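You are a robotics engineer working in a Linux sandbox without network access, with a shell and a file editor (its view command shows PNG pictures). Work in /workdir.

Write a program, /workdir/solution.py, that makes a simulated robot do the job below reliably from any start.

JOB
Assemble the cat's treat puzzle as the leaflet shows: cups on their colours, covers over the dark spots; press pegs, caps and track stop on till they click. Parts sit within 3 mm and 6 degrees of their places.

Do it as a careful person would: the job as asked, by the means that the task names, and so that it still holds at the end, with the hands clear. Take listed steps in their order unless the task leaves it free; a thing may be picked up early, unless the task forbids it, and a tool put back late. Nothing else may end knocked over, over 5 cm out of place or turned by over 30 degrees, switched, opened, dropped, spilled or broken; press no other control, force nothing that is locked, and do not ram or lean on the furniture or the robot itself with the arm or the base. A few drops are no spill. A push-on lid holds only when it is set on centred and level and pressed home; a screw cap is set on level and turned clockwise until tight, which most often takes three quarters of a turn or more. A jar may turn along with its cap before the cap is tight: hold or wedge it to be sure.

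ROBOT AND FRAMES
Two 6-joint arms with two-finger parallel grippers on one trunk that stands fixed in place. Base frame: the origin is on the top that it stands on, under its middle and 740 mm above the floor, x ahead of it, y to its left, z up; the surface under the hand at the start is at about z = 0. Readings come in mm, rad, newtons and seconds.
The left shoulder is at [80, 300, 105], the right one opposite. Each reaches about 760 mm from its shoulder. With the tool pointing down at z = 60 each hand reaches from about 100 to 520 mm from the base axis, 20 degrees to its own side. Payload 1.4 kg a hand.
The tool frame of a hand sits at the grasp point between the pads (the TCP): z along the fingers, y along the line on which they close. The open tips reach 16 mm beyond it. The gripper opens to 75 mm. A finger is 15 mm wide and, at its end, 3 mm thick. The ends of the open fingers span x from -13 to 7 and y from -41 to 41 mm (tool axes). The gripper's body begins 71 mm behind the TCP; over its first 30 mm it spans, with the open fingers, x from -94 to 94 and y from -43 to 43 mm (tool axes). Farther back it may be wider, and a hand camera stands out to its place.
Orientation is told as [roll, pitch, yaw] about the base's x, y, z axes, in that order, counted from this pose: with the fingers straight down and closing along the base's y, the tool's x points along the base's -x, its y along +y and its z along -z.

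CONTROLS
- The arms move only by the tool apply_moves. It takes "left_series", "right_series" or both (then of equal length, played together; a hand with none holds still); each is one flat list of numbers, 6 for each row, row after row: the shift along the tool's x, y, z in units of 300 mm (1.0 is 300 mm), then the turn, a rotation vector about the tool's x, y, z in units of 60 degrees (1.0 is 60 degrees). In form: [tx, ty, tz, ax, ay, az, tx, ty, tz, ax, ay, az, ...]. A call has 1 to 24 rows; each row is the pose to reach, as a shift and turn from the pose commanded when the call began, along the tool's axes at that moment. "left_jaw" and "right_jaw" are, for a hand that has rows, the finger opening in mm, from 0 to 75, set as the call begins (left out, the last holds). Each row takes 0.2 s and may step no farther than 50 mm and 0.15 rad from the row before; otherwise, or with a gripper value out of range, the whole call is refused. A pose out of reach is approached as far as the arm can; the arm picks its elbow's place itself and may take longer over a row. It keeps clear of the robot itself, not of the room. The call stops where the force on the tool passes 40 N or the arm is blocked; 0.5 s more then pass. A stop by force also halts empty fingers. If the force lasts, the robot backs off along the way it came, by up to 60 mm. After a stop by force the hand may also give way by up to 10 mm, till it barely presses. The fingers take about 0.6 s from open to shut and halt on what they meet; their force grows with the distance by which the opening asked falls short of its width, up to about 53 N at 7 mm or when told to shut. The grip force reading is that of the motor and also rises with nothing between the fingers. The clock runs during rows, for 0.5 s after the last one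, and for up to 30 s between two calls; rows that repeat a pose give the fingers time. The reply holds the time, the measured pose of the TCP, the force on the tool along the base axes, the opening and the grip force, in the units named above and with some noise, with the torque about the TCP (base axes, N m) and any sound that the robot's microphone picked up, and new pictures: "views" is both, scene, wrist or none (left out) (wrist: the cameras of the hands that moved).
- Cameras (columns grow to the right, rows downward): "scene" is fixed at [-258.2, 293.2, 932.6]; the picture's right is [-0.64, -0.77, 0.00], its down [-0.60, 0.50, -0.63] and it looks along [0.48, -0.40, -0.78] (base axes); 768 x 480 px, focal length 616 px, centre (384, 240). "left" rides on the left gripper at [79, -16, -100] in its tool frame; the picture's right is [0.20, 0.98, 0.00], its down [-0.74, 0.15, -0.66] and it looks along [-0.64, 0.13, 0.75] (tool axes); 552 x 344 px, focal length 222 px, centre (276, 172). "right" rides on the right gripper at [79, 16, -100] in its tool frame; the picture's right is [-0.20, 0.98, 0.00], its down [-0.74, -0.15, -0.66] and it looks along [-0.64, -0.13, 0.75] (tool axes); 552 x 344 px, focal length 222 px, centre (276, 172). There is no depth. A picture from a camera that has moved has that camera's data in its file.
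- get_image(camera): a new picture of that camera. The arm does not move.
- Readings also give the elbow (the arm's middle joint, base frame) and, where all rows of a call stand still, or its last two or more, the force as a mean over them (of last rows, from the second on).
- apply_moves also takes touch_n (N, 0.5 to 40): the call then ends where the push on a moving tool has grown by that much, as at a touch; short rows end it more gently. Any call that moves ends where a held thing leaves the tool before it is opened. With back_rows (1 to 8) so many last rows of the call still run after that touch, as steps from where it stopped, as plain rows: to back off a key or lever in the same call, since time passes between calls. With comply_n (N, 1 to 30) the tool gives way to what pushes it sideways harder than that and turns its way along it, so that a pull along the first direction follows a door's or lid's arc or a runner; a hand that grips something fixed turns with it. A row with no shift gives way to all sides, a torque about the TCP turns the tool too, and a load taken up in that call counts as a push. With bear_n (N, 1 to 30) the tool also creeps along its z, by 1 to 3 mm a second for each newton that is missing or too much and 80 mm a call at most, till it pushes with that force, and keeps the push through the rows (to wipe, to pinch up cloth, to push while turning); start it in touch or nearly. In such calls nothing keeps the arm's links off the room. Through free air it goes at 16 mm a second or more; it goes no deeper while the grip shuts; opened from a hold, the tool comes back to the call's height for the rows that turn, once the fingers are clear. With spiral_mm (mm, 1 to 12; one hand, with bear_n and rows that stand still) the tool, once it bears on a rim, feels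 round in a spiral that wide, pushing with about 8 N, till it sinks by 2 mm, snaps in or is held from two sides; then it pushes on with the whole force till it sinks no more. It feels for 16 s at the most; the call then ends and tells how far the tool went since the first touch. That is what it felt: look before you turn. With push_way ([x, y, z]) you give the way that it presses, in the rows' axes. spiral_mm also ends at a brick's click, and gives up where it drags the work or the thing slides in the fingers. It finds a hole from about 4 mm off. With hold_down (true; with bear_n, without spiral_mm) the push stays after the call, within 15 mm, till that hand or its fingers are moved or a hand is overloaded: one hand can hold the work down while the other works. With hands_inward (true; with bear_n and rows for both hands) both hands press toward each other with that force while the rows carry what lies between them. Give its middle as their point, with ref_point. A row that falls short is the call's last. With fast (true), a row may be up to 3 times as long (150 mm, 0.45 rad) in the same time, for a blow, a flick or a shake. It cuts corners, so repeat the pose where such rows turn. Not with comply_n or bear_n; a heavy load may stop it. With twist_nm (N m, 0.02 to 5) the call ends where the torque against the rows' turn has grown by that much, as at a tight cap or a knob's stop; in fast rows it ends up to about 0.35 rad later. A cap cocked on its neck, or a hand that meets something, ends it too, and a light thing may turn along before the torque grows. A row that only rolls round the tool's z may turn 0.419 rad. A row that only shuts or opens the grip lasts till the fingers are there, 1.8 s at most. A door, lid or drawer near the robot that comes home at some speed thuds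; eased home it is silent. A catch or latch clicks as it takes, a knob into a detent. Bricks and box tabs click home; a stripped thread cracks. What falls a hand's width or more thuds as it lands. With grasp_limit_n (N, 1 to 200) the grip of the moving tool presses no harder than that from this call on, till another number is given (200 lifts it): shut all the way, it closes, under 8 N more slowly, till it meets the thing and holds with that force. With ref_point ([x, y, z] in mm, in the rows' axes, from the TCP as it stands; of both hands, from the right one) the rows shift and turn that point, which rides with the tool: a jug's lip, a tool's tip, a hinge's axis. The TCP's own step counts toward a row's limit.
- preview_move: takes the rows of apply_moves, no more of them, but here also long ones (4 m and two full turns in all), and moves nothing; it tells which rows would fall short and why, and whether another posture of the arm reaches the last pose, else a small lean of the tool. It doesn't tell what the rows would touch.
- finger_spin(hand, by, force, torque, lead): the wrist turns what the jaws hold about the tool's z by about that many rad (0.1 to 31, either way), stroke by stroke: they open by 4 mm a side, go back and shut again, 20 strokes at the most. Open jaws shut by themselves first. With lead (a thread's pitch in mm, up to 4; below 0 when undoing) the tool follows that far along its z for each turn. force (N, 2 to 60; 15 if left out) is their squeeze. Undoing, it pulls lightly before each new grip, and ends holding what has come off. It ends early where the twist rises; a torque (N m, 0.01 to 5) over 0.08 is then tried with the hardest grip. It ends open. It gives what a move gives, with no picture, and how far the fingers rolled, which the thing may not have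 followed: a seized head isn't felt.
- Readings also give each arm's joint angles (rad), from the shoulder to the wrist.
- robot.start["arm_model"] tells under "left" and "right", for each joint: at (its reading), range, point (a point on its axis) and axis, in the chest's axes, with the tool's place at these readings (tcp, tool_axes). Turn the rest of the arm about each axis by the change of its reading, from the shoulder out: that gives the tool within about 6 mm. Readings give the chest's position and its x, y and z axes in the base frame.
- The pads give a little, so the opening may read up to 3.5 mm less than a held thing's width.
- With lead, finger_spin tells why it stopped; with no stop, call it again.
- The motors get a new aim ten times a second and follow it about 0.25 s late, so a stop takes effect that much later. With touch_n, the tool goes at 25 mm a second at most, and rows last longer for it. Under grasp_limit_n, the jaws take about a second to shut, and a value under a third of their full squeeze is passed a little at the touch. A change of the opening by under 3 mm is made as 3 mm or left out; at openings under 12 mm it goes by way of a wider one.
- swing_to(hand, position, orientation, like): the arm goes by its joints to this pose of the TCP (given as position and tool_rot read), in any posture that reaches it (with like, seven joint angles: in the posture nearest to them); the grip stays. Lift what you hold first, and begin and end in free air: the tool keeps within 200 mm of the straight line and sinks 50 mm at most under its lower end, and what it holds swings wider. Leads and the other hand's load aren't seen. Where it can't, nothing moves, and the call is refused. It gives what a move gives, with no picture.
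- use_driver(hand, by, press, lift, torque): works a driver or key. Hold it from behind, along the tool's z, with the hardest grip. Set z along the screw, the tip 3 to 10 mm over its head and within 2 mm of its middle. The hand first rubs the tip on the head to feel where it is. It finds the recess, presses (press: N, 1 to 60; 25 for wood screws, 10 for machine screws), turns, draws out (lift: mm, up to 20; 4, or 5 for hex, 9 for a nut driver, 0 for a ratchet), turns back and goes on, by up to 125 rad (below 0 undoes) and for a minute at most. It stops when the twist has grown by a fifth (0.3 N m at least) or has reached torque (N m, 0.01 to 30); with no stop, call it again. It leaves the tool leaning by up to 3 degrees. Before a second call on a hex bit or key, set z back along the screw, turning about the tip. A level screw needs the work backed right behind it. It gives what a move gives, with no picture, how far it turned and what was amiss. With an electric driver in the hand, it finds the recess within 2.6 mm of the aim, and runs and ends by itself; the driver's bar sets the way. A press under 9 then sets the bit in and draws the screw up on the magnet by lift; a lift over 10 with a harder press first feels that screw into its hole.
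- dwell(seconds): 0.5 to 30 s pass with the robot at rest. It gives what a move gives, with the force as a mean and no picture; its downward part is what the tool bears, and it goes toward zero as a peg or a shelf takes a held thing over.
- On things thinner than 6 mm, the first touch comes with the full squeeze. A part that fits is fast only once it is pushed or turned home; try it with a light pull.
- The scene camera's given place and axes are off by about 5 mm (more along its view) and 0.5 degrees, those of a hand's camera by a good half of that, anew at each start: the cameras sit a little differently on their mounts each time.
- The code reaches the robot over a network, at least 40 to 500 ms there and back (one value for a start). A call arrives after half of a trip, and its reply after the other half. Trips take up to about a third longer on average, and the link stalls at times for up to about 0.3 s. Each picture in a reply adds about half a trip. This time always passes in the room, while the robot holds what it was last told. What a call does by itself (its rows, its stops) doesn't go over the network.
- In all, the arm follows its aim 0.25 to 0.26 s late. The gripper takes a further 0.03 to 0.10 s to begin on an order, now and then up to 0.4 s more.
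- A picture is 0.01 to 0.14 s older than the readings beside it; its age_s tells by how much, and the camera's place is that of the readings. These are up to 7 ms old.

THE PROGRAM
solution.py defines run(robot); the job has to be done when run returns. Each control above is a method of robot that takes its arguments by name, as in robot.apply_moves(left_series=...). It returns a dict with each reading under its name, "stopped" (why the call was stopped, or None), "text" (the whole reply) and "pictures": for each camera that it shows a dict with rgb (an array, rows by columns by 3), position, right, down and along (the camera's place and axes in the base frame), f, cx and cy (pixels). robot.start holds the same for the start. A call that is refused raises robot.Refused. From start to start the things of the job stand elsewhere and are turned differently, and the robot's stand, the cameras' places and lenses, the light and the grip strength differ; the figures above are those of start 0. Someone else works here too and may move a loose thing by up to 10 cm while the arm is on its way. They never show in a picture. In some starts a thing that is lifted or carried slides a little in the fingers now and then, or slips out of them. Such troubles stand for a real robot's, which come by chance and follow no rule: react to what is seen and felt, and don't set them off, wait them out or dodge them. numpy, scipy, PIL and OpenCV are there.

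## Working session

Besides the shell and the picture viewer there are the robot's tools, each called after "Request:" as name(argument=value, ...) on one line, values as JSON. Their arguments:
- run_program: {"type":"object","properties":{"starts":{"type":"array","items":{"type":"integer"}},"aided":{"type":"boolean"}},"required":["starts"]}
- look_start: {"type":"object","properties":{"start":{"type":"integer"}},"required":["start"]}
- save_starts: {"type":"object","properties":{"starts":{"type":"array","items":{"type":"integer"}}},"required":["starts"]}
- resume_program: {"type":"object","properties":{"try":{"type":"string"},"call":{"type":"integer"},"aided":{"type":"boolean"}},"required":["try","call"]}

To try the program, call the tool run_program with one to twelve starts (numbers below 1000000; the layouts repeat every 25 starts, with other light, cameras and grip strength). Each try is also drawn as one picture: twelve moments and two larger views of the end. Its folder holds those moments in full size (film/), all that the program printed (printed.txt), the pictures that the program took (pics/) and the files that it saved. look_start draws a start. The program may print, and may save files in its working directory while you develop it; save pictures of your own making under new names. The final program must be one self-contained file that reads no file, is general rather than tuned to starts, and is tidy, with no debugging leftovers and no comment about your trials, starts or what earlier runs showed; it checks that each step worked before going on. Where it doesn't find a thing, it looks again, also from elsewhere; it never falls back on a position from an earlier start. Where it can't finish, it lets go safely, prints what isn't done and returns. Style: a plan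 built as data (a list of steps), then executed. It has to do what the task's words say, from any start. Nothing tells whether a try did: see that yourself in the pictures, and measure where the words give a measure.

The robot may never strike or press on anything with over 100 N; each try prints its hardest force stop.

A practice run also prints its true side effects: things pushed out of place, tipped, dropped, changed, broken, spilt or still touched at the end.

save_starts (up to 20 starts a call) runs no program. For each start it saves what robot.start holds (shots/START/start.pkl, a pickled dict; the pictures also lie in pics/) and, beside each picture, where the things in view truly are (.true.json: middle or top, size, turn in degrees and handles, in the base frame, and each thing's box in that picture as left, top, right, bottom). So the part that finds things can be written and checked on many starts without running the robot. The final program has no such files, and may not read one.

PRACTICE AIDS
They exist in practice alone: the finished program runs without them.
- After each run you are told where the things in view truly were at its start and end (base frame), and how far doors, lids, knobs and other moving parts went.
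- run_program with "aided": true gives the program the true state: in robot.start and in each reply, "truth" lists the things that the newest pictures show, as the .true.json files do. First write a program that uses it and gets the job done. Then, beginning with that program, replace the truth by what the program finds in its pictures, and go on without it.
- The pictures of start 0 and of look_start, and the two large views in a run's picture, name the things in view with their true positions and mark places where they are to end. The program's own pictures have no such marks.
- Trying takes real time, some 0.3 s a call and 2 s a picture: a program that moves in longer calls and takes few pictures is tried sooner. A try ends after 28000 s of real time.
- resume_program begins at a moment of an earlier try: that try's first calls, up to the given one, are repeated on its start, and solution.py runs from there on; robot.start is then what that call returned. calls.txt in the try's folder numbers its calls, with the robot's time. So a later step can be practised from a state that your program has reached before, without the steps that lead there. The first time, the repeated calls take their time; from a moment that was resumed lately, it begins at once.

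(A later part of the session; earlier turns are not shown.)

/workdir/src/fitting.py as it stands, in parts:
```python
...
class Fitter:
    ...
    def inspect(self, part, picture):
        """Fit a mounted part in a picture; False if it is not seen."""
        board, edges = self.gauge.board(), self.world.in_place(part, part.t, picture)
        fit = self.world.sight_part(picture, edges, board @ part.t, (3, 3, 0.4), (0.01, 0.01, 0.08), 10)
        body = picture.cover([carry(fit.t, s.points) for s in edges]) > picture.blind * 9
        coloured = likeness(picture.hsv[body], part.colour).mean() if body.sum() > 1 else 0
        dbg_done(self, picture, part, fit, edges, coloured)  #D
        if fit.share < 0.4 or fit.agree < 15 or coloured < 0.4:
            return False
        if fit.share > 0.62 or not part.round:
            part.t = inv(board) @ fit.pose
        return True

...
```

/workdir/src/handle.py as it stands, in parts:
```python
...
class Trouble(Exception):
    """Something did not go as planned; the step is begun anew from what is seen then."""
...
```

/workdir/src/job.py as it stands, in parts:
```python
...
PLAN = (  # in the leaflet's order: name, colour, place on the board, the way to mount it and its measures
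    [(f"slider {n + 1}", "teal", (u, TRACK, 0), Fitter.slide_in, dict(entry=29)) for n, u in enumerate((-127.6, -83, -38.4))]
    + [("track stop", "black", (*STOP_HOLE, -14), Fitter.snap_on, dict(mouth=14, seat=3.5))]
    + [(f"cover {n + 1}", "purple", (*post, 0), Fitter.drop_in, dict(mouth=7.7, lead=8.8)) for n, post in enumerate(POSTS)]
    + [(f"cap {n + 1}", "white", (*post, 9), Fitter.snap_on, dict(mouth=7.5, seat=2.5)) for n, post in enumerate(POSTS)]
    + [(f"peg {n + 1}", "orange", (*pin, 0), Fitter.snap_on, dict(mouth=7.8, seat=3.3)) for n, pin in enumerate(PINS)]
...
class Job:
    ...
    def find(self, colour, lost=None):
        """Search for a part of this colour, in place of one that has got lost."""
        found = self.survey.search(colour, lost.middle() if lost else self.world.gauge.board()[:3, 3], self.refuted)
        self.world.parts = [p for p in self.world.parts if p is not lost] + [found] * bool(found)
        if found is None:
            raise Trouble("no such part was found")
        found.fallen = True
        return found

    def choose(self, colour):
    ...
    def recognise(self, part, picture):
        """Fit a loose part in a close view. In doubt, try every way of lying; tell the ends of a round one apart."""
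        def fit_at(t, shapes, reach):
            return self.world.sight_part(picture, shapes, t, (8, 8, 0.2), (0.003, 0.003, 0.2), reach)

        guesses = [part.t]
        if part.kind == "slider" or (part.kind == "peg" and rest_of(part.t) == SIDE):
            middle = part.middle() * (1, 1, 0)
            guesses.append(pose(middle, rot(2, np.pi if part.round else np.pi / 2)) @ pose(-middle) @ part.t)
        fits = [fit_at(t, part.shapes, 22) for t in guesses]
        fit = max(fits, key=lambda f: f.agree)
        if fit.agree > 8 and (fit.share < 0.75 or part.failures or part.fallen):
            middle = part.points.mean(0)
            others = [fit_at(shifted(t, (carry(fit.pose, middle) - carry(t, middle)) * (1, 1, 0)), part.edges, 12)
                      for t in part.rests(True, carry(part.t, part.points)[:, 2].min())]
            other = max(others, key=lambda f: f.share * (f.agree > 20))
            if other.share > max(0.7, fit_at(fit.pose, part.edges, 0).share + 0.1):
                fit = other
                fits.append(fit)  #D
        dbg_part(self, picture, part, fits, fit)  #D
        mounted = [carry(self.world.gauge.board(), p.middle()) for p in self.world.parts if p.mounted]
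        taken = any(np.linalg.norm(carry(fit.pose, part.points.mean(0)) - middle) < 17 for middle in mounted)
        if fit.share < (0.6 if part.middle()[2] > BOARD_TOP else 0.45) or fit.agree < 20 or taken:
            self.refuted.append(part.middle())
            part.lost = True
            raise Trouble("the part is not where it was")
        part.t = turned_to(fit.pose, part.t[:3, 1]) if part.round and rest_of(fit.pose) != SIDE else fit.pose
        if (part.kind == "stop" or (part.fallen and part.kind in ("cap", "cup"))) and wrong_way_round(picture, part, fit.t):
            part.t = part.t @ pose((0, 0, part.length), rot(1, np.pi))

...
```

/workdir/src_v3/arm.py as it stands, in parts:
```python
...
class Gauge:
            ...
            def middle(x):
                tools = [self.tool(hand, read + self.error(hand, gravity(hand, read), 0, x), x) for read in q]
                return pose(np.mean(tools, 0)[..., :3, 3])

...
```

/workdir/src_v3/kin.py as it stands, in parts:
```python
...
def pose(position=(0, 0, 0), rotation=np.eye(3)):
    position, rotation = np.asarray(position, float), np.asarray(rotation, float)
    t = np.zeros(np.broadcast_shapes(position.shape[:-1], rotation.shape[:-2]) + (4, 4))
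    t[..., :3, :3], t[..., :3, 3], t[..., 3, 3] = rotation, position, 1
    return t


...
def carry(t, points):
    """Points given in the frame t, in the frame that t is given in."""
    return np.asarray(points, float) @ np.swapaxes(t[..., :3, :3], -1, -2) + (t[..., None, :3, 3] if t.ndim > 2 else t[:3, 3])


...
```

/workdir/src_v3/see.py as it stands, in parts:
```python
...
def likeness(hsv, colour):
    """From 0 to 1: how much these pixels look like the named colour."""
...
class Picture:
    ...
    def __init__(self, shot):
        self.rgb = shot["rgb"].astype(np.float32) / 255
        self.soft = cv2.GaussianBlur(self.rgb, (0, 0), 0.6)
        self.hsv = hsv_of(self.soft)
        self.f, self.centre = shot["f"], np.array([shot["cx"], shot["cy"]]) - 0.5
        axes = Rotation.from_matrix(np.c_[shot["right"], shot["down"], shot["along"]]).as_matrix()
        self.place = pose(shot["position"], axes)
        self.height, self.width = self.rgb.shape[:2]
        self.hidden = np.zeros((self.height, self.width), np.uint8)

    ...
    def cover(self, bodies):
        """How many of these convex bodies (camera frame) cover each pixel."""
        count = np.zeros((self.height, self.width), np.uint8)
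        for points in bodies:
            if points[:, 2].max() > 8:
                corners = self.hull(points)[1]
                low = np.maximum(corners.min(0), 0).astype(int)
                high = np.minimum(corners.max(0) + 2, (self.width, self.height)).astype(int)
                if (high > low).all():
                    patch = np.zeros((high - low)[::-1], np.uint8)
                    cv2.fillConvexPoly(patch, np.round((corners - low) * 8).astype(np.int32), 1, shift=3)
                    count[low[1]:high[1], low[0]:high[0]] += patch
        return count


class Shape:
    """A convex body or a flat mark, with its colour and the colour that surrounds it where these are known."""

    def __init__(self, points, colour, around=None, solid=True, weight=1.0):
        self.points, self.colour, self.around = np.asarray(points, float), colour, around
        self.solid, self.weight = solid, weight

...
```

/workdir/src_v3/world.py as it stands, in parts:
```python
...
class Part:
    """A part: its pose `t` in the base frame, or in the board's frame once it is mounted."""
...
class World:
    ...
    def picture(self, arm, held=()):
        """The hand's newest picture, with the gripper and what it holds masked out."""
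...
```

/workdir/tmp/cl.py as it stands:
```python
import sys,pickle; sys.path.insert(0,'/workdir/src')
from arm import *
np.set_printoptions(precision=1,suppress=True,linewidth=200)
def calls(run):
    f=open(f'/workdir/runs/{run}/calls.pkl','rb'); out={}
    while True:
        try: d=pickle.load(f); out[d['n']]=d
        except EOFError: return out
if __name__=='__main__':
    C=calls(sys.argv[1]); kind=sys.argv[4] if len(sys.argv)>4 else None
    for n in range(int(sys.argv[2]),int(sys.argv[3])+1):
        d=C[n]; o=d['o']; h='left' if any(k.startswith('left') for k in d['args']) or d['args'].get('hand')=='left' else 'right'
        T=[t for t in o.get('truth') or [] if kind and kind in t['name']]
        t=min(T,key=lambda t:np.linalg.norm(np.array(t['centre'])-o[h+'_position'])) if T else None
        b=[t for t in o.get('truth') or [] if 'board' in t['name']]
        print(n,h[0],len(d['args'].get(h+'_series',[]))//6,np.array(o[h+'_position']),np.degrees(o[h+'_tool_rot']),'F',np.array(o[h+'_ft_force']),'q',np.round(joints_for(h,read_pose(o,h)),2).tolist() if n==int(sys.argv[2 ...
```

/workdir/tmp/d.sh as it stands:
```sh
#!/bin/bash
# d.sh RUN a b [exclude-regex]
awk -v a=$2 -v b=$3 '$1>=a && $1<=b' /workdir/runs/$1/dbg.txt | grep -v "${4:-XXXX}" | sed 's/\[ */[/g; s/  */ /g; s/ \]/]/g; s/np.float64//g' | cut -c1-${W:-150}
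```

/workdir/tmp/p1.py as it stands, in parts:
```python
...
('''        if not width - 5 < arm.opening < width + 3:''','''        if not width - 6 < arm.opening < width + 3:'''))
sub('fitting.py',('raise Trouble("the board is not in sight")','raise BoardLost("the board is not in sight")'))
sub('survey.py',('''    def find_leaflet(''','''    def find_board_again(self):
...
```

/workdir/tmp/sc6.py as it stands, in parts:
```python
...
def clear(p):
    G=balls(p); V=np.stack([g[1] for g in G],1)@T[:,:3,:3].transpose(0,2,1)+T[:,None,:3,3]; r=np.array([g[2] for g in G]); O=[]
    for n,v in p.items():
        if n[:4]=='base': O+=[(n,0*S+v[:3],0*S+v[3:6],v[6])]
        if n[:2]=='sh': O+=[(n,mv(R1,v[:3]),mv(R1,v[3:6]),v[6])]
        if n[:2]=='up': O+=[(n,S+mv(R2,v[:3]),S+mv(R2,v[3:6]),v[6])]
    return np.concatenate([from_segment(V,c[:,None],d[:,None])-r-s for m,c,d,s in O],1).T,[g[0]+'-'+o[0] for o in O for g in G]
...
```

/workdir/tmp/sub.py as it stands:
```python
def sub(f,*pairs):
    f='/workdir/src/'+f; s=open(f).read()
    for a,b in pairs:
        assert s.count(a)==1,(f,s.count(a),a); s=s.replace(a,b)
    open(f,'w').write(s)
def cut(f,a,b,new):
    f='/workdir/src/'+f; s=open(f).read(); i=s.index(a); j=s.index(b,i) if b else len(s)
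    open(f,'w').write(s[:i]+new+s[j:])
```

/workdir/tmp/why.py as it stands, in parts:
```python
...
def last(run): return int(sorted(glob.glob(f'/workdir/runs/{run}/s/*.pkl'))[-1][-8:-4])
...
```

View /workdir/tmp/a.png

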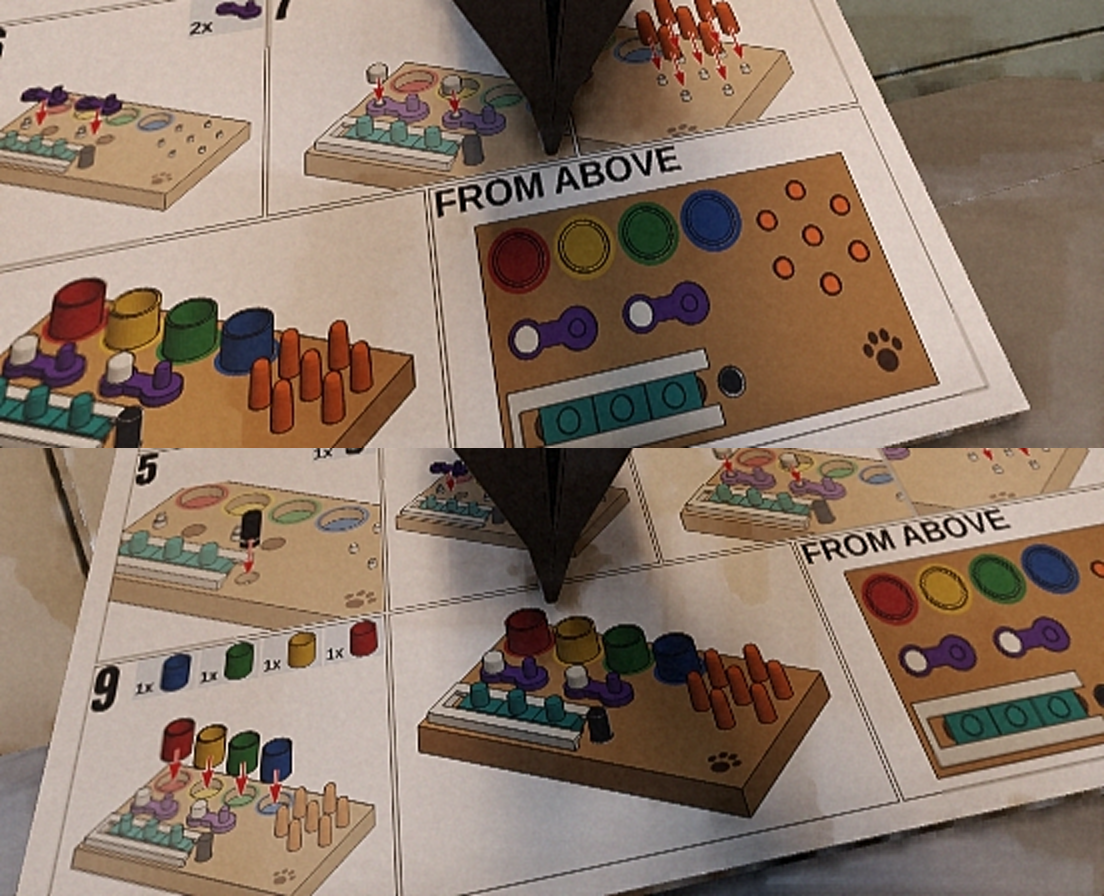

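```bash
cd /workdir/tmp; cat > p2.py <<'E'
from sub import *
sub('see.py',('''        return count


class Shape:''','''        return count

    def coloured(self, shapes, t, colour):
        """How much of what shows of the shapes at the pose t (camera frame) has this colour."""
        body = self.cover([carry(t, s.points) for s in shapes]) > self.blind * 9
        return likeness(self.hsv[body], colour).mean() if body.sum() > 1 else 0.0


class Shape:'''),
("        self.hidden = np.zeros((self.height, self.width), np.uint8)","        self.hidden = self.blind = np.zeros((self.height, self.width), np.uint8)"))
sub('fitting.py',('''        body = picture.cover([carry(fit.t, s.points) for s in edges]) > picture.blind * 9
        coloured = likeness(picture.hsv[body], part.colour).mean() if body.sum() > 1 else 0
''','''        coloured = picture.coloured(edges, fit.t, part.colour)
'''))
sub('job.py',('''            middle = part.points.mean(0)
            others =''','''            middle, plain = part.points.mean(0), fit_at(fit.pose, part.edges, 0)
            others ='''),
('''            if other.share > max(0.7, fit_at(fit.pose, part.edges, 0).share + 0.1):
                fit = other
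                fits.append(fit)  #D
''','''            fit = other if other.share > max(0.7, plain.share + 0.1) else plain if plain.share > fit.share + 0.1 else fit
            fits.append(fit)  #D
'''),
('''        taken = any(np.linalg.norm(carry(fit.pose, part.points.mean(0)) - middle) < 17 for middle in mounted)
        if fit.share < (0.6 if part.middle()[2] > BOARD_TOP else 0.45) or fit.agree < 20 or taken:
''','''        taken = any(np.linalg.norm(carry(fit.pose, part.points.mean(0)) - middle) < 17 for middle in mounted)
        seen = fit.share > (0.62 if part.middle()[2] > BOARD_TOP else 0.5) and picture.coloured(part.edges, fit.t, part.colour) > 0.25
        if taken or not seen or fit.agree < 20:
'''),
('''        if found is None:
            raise Trouble("no such part was found")
        found.fallen = True
''','''        if found is None:
            self.refuted.clear()
            raise Trouble("no such part was found")
        found.fallen, found.failures = True, lost.failures - 1 if lost else 2
'''))
E
python p2.py; grep -n "failures" ../src/*.py | cut -c1-170
```

```text
../src/job.py:32:        return min(options, key=lambda o: o[0] + 2 * min(part.failures, 4) * self.random.random())
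../src/job.py:41:        found.fallen, found.failures = True, lost.failures - 1 if lost else 2
../src/job.py:52:        return min(parts, key=lambda p: (p.failures // 2, rest_of(p.t) != UP, np.linalg.norm(p.middle() - self.hands.arm.tool[:3, 3])))
../src/job.py:65:        if fit.agree > 8 and (fit.share < 0.75 or part.failures or part.fallen):
../src/job.py:204:                    self.chosen.failures += 1
../src/plan.py:54:        self.room = Room(world, [part, *without], caution=1 + min(part.failures, 5))
../src/plan.py:56:        self.tilts = {UP: (0,), SIDE: (0, 90, -90), OVER: (0, 90, -90, 180)}[max(rest_of(part.t), SIDE * (part.round and part.failures > 0))]
../src/plan.py:118:        if part.failures > 2 or all(option[0] > later for option in options):
../src/world.py:21:        self.goal, self.failures = None, 0
```

```bash
cd /workdir/tmp; python - <<'E'
from sub import *
sub('job.py',("lost.failures - 1 if lost else 2","max(lost.failures - 1, 0) if lost else 2"))
E
cat > fin.py <<'E'
"fin.py RUN-prefix: last true errors of each goal (aided runs)"
from cl import *
from job import PLAN,Part,KIND_OF
import glob,re
for d in sorted(glob.glob('/workdir/runs/'+sys.argv[1]+'*')):
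    run=d.split('/')[-1]; C=calls(run); B=None; last={}
    for n,c in C.items():
        T=c['o'].get('truth') or []
        for t in T:
            if 'board' in t['name']: B=pose((*t['centre'][:2],30),rot(2,deg(t['yaw']))); by=t['yaw']
        for name,col,place,_,_ in PLAN:
            k=KIND_OF[col]; P=Part(k,col); g=np.add(place,(23*(k=='cover'),0,P.length/2))
            for t in T:
                if k in t['name'] and B is not None:
                    e=carry(inv(B),t['centre'])-g
                    if np.linalg.norm(e[:2])<15: last[name]=(e,(t['yaw']-by+90)%180-90 if not P.round else t['tilt'])
    out=[]
    for name,(e,a) in last.items():
        if np.linalg.norm(e[:2])>1.9 or abs(e[2])>1.2 or abs(a)>2.5: out.append(f'{name} {e} {a}')
    s=open(d+'/dbg.txt').read()
    print(run,len(last),'calls',len(C),'aimed',s.count('aimed'),'troubles',s.count('TROUBLE'),'|',' ; '.join(out))
E
python fin.py 02[56]
```

```text
025_start14 12 calls 564 aimed 13 troubles 16 | peg 6 [-8.  -4.  61.5] 0
025_start17 11 calls 694 aimed 11 troubles 12 | slider 3 [-11.2   0.5   0. ] 1.0 ; slider 2 [-9.9  0.2  0. ] 0.0 ; slider 1 [-12.8   1.4   0. ] 0.0 ; cover 1 [-0.6 -2.6  0. ] -8.0 ; cover 2 [-0.4  1.7  0. ] 4.0
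025_start18 16 calls 580 aimed 16 troubles 0 | 
025_start20 3 calls 121 aimed 0 troubles 13 | 
025_start21 15 calls 622 aimed 18 troubles 1 | 
025_start22 16 calls 667 aimed 19 troubles 2 | 
026_start14 17 calls 588 aimed 16 troubles 2 | peg 6 [-14.   -1.   53.5] 0 ; peg 4 [1.4 0.  0.5] 4
026_start20 15 calls 1009 aimed 14 troubles 13 | 
026_start23 16 calls 616 aimed 17 troubles 0 | 
026_start24 15 calls 591 aimed 16 troubles 1 | 
026_start26 15 calls 609 aimed 21 troubles 0 | 
026_start27 15 calls 605 aimed 19 troubles 0 | 
```

Request:
run_program(starts=[28,29,30,31,32,33], aided=true)

```text
start 28: the program ran to its end; ended at 1394 s after 586 calls; force stops 0; side effects: none; picture: runs/027_start28/film.png
truly, at the start (base frame, mm): puzzle board middle [311.0, 198.0, 23.0], turned -91.0 degrees; red treat cup middle [635.0, 428.0, 22.0], turned 63.0 degrees; yellow treat cup middle [435.0, 611.0, 22.0], turned 20.0 degrees; green treat cup middle [300.0, 501.0, 22.0], turned -60.0 degrees; blue treat cup middle [457.0, 273.0, 22.0], turned -173.0 degrees; teal slider middle [483.0, 99.0, 16.0], turned 134.0 degrees; teal slider middle [411.0, -163.0, 16.0], turned -179.0 degrees; teal slider middle [279.0, -104.0, 16.0], turned -10.0 degrees; swivel cover middle [368.0, 720.0, 13.0], turned 89.0 degrees; swivel cover middle [146.0, 458.0, 13.0], turned -121.0 degrees; track stop middle [231.0, -270.0, 10.0], turned -68.0 degrees; pivot cap middle [352.0, 438.0, 9.0], turned -104.0 degrees; pivot cap middle [269.0, 561.0, 9.0], turned 64.0 degrees; orange peg middle [539.0, -141.0, 8.0], turned 24.0 degrees; orange peg middle [539.0, -236.0, 8.0], turned -156.0 degrees; orange peg middle [451.0, -73.0, 8.0], turned -133.0 degrees
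truly, at the end (base frame, mm): puzzle board middle [311.0, 198.0, 23.0], turned -91.0 degrees; red treat cup middle [378.0, 343.0, 38.0], turned -102.0 degrees; yellow treat cup middle [377.0, 284.0, 38.0], turned -72.0 degrees; green treat cup middle [376.0, 224.0, 38.0], turned -150.0 degrees; blue treat cup middle [375.0, 163.0, 38.0], turned -176.0 degrees; teal slider middle [250.0, 326.0, 46.0], turned 89.0 degrees; teal slider middle [247.0, 237.0, 46.0], turned 89.0 degrees; teal slider middle [249.0, 282.0, 46.0], turned -91.0 degrees; swivel cover middle [311.0, 225.0, 43.0], turned -92.0 degrees; swivel cover middle [314.0, 325.0, 43.0], turned -91.0 degrees; track stop middle [247.0, 189.0, 37.0], turned -16.0 degrees; pivot cap middle [314.0, 348.0, 48.0], turned 163.0 degrees; pivot cap middle [312.0, 248.0, 48.0], turned -104.0 degrees; orange peg middle [363.0, 111.0, 49.0], turned 90.0 degrees; orange peg middle [320.0, 39.0, 49.0], turned -152.0 degrees; orange peg middle [383.0, 75.0, 49.0], turned -32.0 degrees
peg 2: the part is not where it was
the puzzle is assembled

start 29: the program ran to its end; ended at 1718 s after 710 calls; force stops 1, the hardest at 40 N; side effects: none; picture: runs/027_start29/film.png
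truly, at the start (base frame, mm): puzzle board middle [325.0, -150.0, 23.0], turned -90.0 degrees; red treat cup middle [294.0, 278.0, 22.0], turned -138.0 degrees; yellow treat cup middle [153.0, 109.0, 22.0], turned -93.0 degrees; green treat cup middle [120.0, -66.0, 22.0], turned 151.0 degrees; blue treat cup middle [308.0, 118.0, 22.0], turned -138.0 degrees; teal slider middle [407.0, -597.0, 16.0], turned -147.0 degrees; teal slider middle [317.0, -566.0, 16.0], turned -1.0 degrees; teal slider middle [354.0, -453.0, 16.0], turned 111.0 degrees; swivel cover middle [401.0, 216.0, 13.0], turned -179.0 degrees; swivel cover middle [453.0, 313.0, 13.0], turned 81.0 degrees; track stop middle [182.0, -302.0, 10.0], turned 100.0 degrees; pivot cap middle [389.0, 116.0, 9.0], turned 81.0 degrees; pivot cap middle [365.0, 273.0, 9.0], turned -47.0 degrees; orange peg middle [435.0, -459.0, 8.0], turned -5.0 degrees; orange peg middle [176.0, -442.0, 8.0], turned 69.0 degrees; orange peg middle [399.0, -370.0, 8.0], turned -34.0 degrees
truly, at the end (base frame, mm): puzzle board middle [325.0, -150.0, 23.0], turned -90.0 degrees; red treat cup middle [389.0, -4.0, 38.0], turned -63.0 degrees; yellow treat cup middle [390.0, -63.0, 38.0], turned 13.0 degrees; green treat cup middle [389.0, -125.0, 38.0], turned 64.0 degrees; blue treat cup middle [388.0, -180.0, 44.0], turned -61.0 degrees; teal slider middle [261.0, -111.0, 46.0], turned 90.0 degrees; teal slider middle [261.0, -67.0, 46.0], turned 89.0 degrees; teal slider middle [261.0, -23.0, 46.0], turned -89.0 degrees; swivel cover middle [325.0, -22.0, 43.0], turned -90.0 degrees; swivel cover middle [325.0, -124.0, 43.0], turned -90.0 degrees; track stop middle [261.0, -161.0, 37.0], turned -151.0 degrees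; pivot cap middle [325.0, 0.0, 48.0], turned 125.0 degrees; pivot cap middle [325.0, -100.0, 48.0], turned -30.0 degrees; orange peg middle [378.0, -236.0, 49.0], turned -131.0 degrees; orange peg middle [315.0, -272.0, 49.0], turned 80.0 degrees; orange peg middle [378.0, -309.0, 49.0], turned 77.0 degrees
track stop: the part has shifted in the fingers
track stop: the part has shifted in the fingers
cover 2: the part is not where it was
cap 2: the part has shifted in the fingers
blue cup: the part has shifted in the fingers
the puzzle is assembled

start 30: the program ran to its end; ended at 1376 s after 574 calls; force stops 0; side effects: none; picture: runs/027_start30/film.png
truly, at the start (base frame, mm): puzzle board middle [349.0, -5.0, 23.0], turned -89.0 degrees; red treat cup middle [232.0, 266.0, 22.0], turned -165.0 degrees; yellow treat cup middle [182.0, 39.0, 22.0], turned -58.0 degrees; green treat cup middle [276.0, 365.0, 22.0], turned 131.0 degrees; blue treat cup middle [326.0, 230.0, 22.0], turned -97.0 degrees; teal slider middle [165.0, -72.0, 16.0], turned 144.0 degrees; teal slider middle [173.0, -314.0, 16.0], turned -2.0 degrees; swivel cover middle [448.0, 226.0, 13.0], turned -174.0 degrees; track stop middle [302.0, -532.0, 10.0], turned -20.0 degrees; pivot cap middle [405.0, 473.0, 9.0], turned -56.0 degrees; orange peg middle [312.0, -261.0, 8.0], turned 19.0 degrees; orange peg middle [372.0, -264.0, 8.0], turned -142.0 degrees; orange peg middle [201.0, -164.0, 8.0], turned 34.0 degrees; orange peg middle [310.0, -450.0, 8.0], turned -135.0 degrees; orange peg middle [420.0, -395.0, 8.0], turned -158.0 degrees; orange peg middle [431.0, -245.0, 8.0], turned -4.0 degrees
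truly, at the end (base frame, mm): puzzle board middle [349.0, -5.0, 23.0], turned -89.0 degrees; red treat cup middle [411.0, 141.0, 38.0], turned -119.0 degrees; yellow treat cup middle [411.0, 81.0, 38.0], turned 18.0 degrees; green treat cup middle [413.0, 21.0, 38.0], turned -153.0 degrees; blue treat cup middle [413.0, -39.0, 38.0], turned -158.0 degrees; teal slider middle [284.0, 77.0, 46.0], turned -90.0 degrees; teal slider middle [283.0, 121.0, 46.0], turned 90.0 degrees; teal slider middle [284.0, 33.0, 46.0], turned -90.0 degrees; swivel cover middle [349.0, 22.0, 43.0], turned -89.0 degrees; swivel cover middle [348.0, 122.0, 43.0], turned -89.0 degrees; track stop middle [285.0, -16.0, 37.0], turned -69.0 degrees; pivot cap middle [349.0, 45.0, 48.0], turned -42.0 degrees; pivot cap middle [348.0, 145.0, 48.0], turned 143.0 degrees; orange peg middle [340.0, -127.0, 49.0], turned -105.0 degrees; orange peg middle [403.0, -90.0, 49.0], turned -33.0 degrees; orange peg middle [424.0, -126.0, 49.0], turned 115.0 degrees
slider 1: the hand did not get down to the part
slider 3: the slider does not go between the rails
the puzzle is assembled

start 31: the program ran to its end; ended at 1359 s after 640 calls; force stops 1, the hardest at 40 N; side effects: none; picture: runs/027_start31/film.png
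truly, at the start (base frame, mm): puzzle board middle [332.0, -198.0, 23.0], turned -90.0 degrees; red treat cup middle [419.0, 170.0, 22.0], turned -52.0 degrees; yellow treat cup middle [499.0, 255.0, 22.0], turned 80.0 degrees; green treat cup middle [207.0, 199.0, 22.0], turned -156.0 degrees; blue treat cup middle [145.0, 80.0, 22.0], turned 29.0 degrees; teal slider middle [439.0, -498.0, 16.0], turned 100.0 degrees; teal slider middle [131.0, -181.0, 16.0], turned 63.0 degrees; teal slider middle [525.0, -645.0, 16.0], turned 180.0 degrees; swivel cover middle [314.0, 101.0, 13.0], turned -57.0 degrees; swivel cover middle [465.0, 76.0, 13.0], turned -50.0 degrees; track stop middle [484.0, -270.0, 10.0], turned -153.0 degrees; pivot cap middle [397.0, 50.0, 9.0], turned -78.0 degrees; pivot cap middle [290.0, 255.0, 9.0], turned 161.0 degrees; orange peg middle [243.0, -619.0, 8.0], turned -36.0 degrees; orange peg middle [479.0, -134.0, 8.0], turned -145.0 degrees; orange peg middle [130.0, -403.0, 8.0], turned 144.0 degrees
truly, at the end (base frame, mm): puzzle board middle [332.0, -198.0, 23.0], turned -90.0 degrees; red treat cup middle [396.0, -51.0, 38.0], turned 67.0 degrees; yellow treat cup middle [397.0, -112.0, 38.0], turned 4.0 degrees; green treat cup middle [397.0, -170.0, 38.0], turned 165.0 degrees; blue treat cup middle [396.0, -231.0, 38.0], turned -60.0 degrees; teal slider middle [268.0, -71.0, 46.0], turned -89.0 degrees; teal slider middle [268.0, -114.0, 46.0], turned 90.0 degrees; teal slider middle [268.0, -159.0, 46.0], turned -90.0 degrees; swivel cover middle [331.0, -71.0, 43.0], turned -89.0 degrees; swivel cover middle [332.0, -170.0, 43.0], turned -90.0 degrees; track stop middle [268.0, -208.0, 37.0], turned 105.0 degrees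; pivot cap middle [331.0, -48.0, 48.0], turned 70.0 degrees; pivot cap middle [332.0, -148.0, 48.0], turned 27.0 degrees; orange peg middle [345.0, -355.0, 49.0], turned 102.0 degrees; orange peg middle [365.0, -319.0, 49.0], turned 66.0 degrees; orange peg middle [344.0, -283.0, 49.0], turned 0.0 degrees
slider 3: the fingers did not close on the part
the puzzle is assembled

start 32: the program ran to its end; ended at 1994 s after 790 calls; force stops 0; side effects: none; picture: runs/027_start32/film.png
truly, at the start (base frame, mm): puzzle board middle [237.0, -55.0, 23.0], turned 93.0 degrees; red treat cup middle [199.0, 471.0, 22.0], turned 47.0 degrees; yellow treat cup middle [378.0, 411.0, 22.0], turned 178.0 degrees; green treat cup middle [310.0, 257.0, 22.0], turned -122.0 degrees; blue treat cup middle [284.0, 343.0, 22.0], turned -37.0 degrees; teal slider middle [507.0, -441.0, 16.0], turned 53.0 degrees; teal slider middle [291.0, -321.0, 16.0], turned -114.0 degrees; teal slider middle [436.0, -398.0, 16.0], turned -106.0 degrees; swivel cover middle [491.0, 202.0, 13.0], turned -60.0 degrees; swivel cover middle [408.0, 317.0, 13.0], turned -93.0 degrees; track stop middle [186.0, -297.0, 10.0], turned -39.0 degrees; pivot cap middle [203.0, 332.0, 9.0], turned -16.0 degrees; pivot cap middle [204.0, 169.0, 9.0], turned -105.0 degrees; orange peg middle [494.0, -120.0, 8.0], turned -95.0 degrees; orange peg middle [362.0, -446.0, 8.0], turned 98.0 degrees; orange peg middle [359.0, -298.0, 8.0], turned 28.0 degrees
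truly, at the end (base frame, mm): puzzle board middle [237.0, -55.0, 23.0], turned 93.0 degrees; red treat cup middle [180.0, -203.0, 38.0], turned -70.0 degrees; yellow treat cup middle [176.0, -143.0, 38.0], turned 66.0 degrees; green treat cup middle [175.0, -85.0, 38.0], turned 120.0 degrees; blue treat cup middle [171.0, -24.0, 38.0], turned -160.0 degrees; teal slider middle [303.0, -91.0, 46.0], turned -87.0 degrees; teal slider middle [308.0, -180.0, 46.0], turned -87.0 degrees; teal slider middle [305.0, -135.0, 46.0], turned -88.0 degrees; swivel cover middle [243.0, -182.0, 43.0], turned 92.0 degrees; swivel cover middle [239.0, -82.0, 43.0], turned 93.0 degrees; track stop middle [300.0, -42.0, 37.0], turned -98.0 degrees; pivot cap middle [239.0, -105.0, 48.0], turned 76.0 degrees; pivot cap middle [244.0, -205.0, 48.0], turned -90.0 degrees; orange peg middle [157.0, 63.0, 49.0], turned 49.0 degrees; orange peg middle [222.0, 30.0, 49.0], turned 142.0 degrees; orange peg middle [180.0, 28.0, 49.0], turned 129.0 degrees
track stop: the part has shifted in the fingers
track stop: the part has shifted in the fingers
track stop: the part has shifted in the fingers
track stop: the part found no way in
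track stop: the part has shifted in the fingers
track stop: the part has shifted in the fingers
track stop: the part has shifted in the fingers
peg 6: the part slipped out
the puzzle is assembled

start 33: the program ran to its end; ended at 1693 s after 710 calls; force stops 1, the hardest at 40 N; side effects: none; picture: runs/027_start33/film.png
truly, at the start (base frame, mm): puzzle board middle [304.0, 277.0, 23.0], turned -91.0 degrees; red treat cup middle [115.0, 425.0, 22.0], turned -62.0 degrees; yellow treat cup middle [326.0, 713.0, 22.0], turned 78.0 degrees; green treat cup middle [472.0, 496.0, 22.0], turned 162.0 degrees; blue treat cup middle [631.0, 605.0, 22.0], turned 52.0 degrees; teal slider middle [285.0, -24.0, 16.0], turned 138.0 degrees; teal slider middle [86.0, 8.0, 16.0], turned 20.0 degrees; teal slider middle [532.0, -31.0, 16.0], turned 3.0 degrees; swivel cover middle [153.0, 729.0, 13.0], turned 143.0 degrees; swivel cover middle [407.0, 594.0, 13.0], turned -93.0 degrees; track stop middle [262.0, 48.0, 10.0], turned 82.0 degrees; pivot cap middle [252.0, 617.0, 9.0], turned 23.0 degrees; pivot cap middle [540.0, 516.0, 9.0], turned 63.0 degrees; orange peg middle [474.0, 178.0, 8.0], turned 178.0 degrees; orange peg middle [122.0, 145.0, 8.0], turned -8.0 degrees; orange peg middle [356.0, -113.0, 8.0], turned 35.0 degrees
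truly, at the end (base frame, mm): puzzle board middle [304.0, 277.0, 23.0], turned -91.0 degrees; red treat cup middle [370.0, 423.0, 38.0], turned -167.0 degrees; yellow treat cup middle [370.0, 362.0, 38.0], turned 61.0 degrees; green treat cup middle [369.0, 303.0, 38.0], turned 163.0 degrees; blue treat cup middle [367.0, 243.0, 38.0], turned 131.0 degrees; teal slider middle [242.0, 405.0, 46.0], turned -89.0 degrees; teal slider middle [241.0, 361.0, 46.0], turned -89.0 degrees; teal slider middle [241.0, 315.0, 46.0], turned 89.0 degrees; swivel cover middle [305.0, 304.0, 43.0], turned -91.0 degrees; swivel cover middle [306.0, 404.0, 43.0], turned -90.0 degrees; track stop middle [240.0, 267.0, 37.0], turned 81.0 degrees; pivot cap middle [305.0, 327.0, 48.0], turned -67.0 degrees; pivot cap middle [306.0, 427.0, 48.0], turned 56.0 degrees; orange peg middle [335.0, 154.0, 49.0], turned 81.0 degrees; orange peg middle [357.0, 190.0, 49.0], turned 125.0 degrees; orange peg middle [315.0, 191.0, 49.0], turned 141.0 degrees
slider 2: the part is still off its place
track stop: the part is not where it was
blue cup: the part is not where it was
blue cup: no such part was found
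the puzzle is assembled
```

```bash
cd /workdir/tmp; python fin.py 027; W=130 ./d.sh 027_start29 0 2000 "board " | awk '/blue cup/{f=1} f' | head -32
```

```text
027_start28 16 calls 586 aimed 16 troubles 1 | 
027_start29 18 calls 710 aimed 25 troubles 5 | blue cup [-4. -1.  6.] 17
027_start30 19 calls 574 aimed 16 troubles 2 | peg 2 [-3.4  0.3 60.5] 0 ; peg 5 [ 0.6 -0.5  1.5] 1
027_start31 16 calls 640 aimed 19 troubles 1 | peg 2 [-1.4  2.   0.5] 2 ; peg 7 [-1.4  2.   0.5] 3 ; green cup [-2.  1.  0.] 0
027_start32 15 calls 790 aimed 32 troubles 8 | yellow cup [1.3 1.5 0. ] 0
027_start33 18 calls 710 aimed 19 troubles 4 | peg 6 [ 7.2  2.3 52.5] 1
631 ===== blue cup clock 1539 cpu 143
631 take right cost 4.3 lean -15 roll 0 open 58 [307.1 119.7 21.9] 0
632 part ['37/97', '52/97'] [-4.3 -1.8 -0.4] axis -4 ('true', array([-5.2, -0.1, -0.4]), -138.0, 0)
635 grasp [-0.5 0.5 -0.5] opening 42.2 26.2
636 held 31/78 [-0.2 -0. 2.1] [0. -17.2 0.] SLID 62/73
637 held 43/73 [1.7 0.1 -3.9] [-0.1 0.1 -0.] SLID 62/73
637 TROUBLE the part has shifted in the fingers
640 held 43/73 [0. 0. 2.3] [-0. -0. 0.] SLID 54/73
641 held 60/73 [-0.1 0.1 0.] [-0.1 -0. 0.] 
641 aimed [-0.2 -0.2] [-0.6 0.3 17.7] tilt 0.1 bias [0. 0. 0.]
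642 sink [0.2 -1. 8.] true [-3. -1. 9.] t17
643 sink [-0.8 -0.3 3.9] true [-4. 0. 6.] t17
644 sink [-0.9 -0.2 3.7] true [-4. 0. 6.] t17
645 sink [0. 0. 3.2] stirred true [-4. 0. 6.] t17
647 held 55/73 [-0. 0.1 0.] [-0.1 -0. 0.] 
647 aimed [0.2 0.2] [-0.7 1.2 19.6] tilt 0.1 bias [0. 0. 0.]
648 sink [0.6 -1.1 9.2] true [-3. -1. 11.] t17
649 sink [0.2 -0.4 5.4] true [-3. 0. 7.] t18
650 sink [0.2 -0.4 5.1] true [-3. 0. 7.] t18
651 sink [1. -0.2 4.5] stirred true [-3. -1. 7.] t18
653 held 59/73 [-0. 0.1 0.] [-0.1 -0. 0.] 
658 aimed [-0.2 0.2] [-1.8 2.3 20.8] tilt 0.1 bias [0. 0. 0.]
659 sink [-0.2 -0.6 8.8] true [-3. 0. 10.] t18
660 sink [-0.7 -0.1 3.9] true [-4. 0. 5.] t18
661 sink [-0.6 0.1 3.4] true [-4. 0. 5.] t18
662 sink [-0.6 0. 3.1] stirred true [-4. 0. 5.] t18
664 held 62/74 [0.3 0. 0.1] [-0. 0.2 0.] 
667 aimed [1. -1.] [0.7 0.1 16.8] tilt 0.2 bias [0. 0. 0.]
668 sink [2.2 -2.3 6.7] true [-1. -2. 8.] t18
669 sink [1.3 -0.9 5.7] true [-2. -1. 8.] t18
670 sink [2.8 -0.4 5.2] stirred true [-2. -1. 8.] t18
672 held 59/73 [-0. 0.1 -0.] [-0.1 -0. 0.] 
```

```bash
cd /workdir; ls; wc -l src/*.py; ls tries 2>/dev/null | tail -20
```

```text
build.py
dev_stub.py
exp
pics
runs
shots
solution.py
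src
src_v1
src_v2
src_v3
start0
tmp
   356 src/arm.py
    97 src/debug.py
    66 src/find.py
   214 src/fitting.py
   188 src/handle.py
   237 src/job.py
   118 src/kin.py
    62 src/models.py
   159 src/plan.py
   165 src/room.py
   246 src/see.py
   147 src/spot.py
   151 src/survey.py
   148 src/world.py
  2354 total
```

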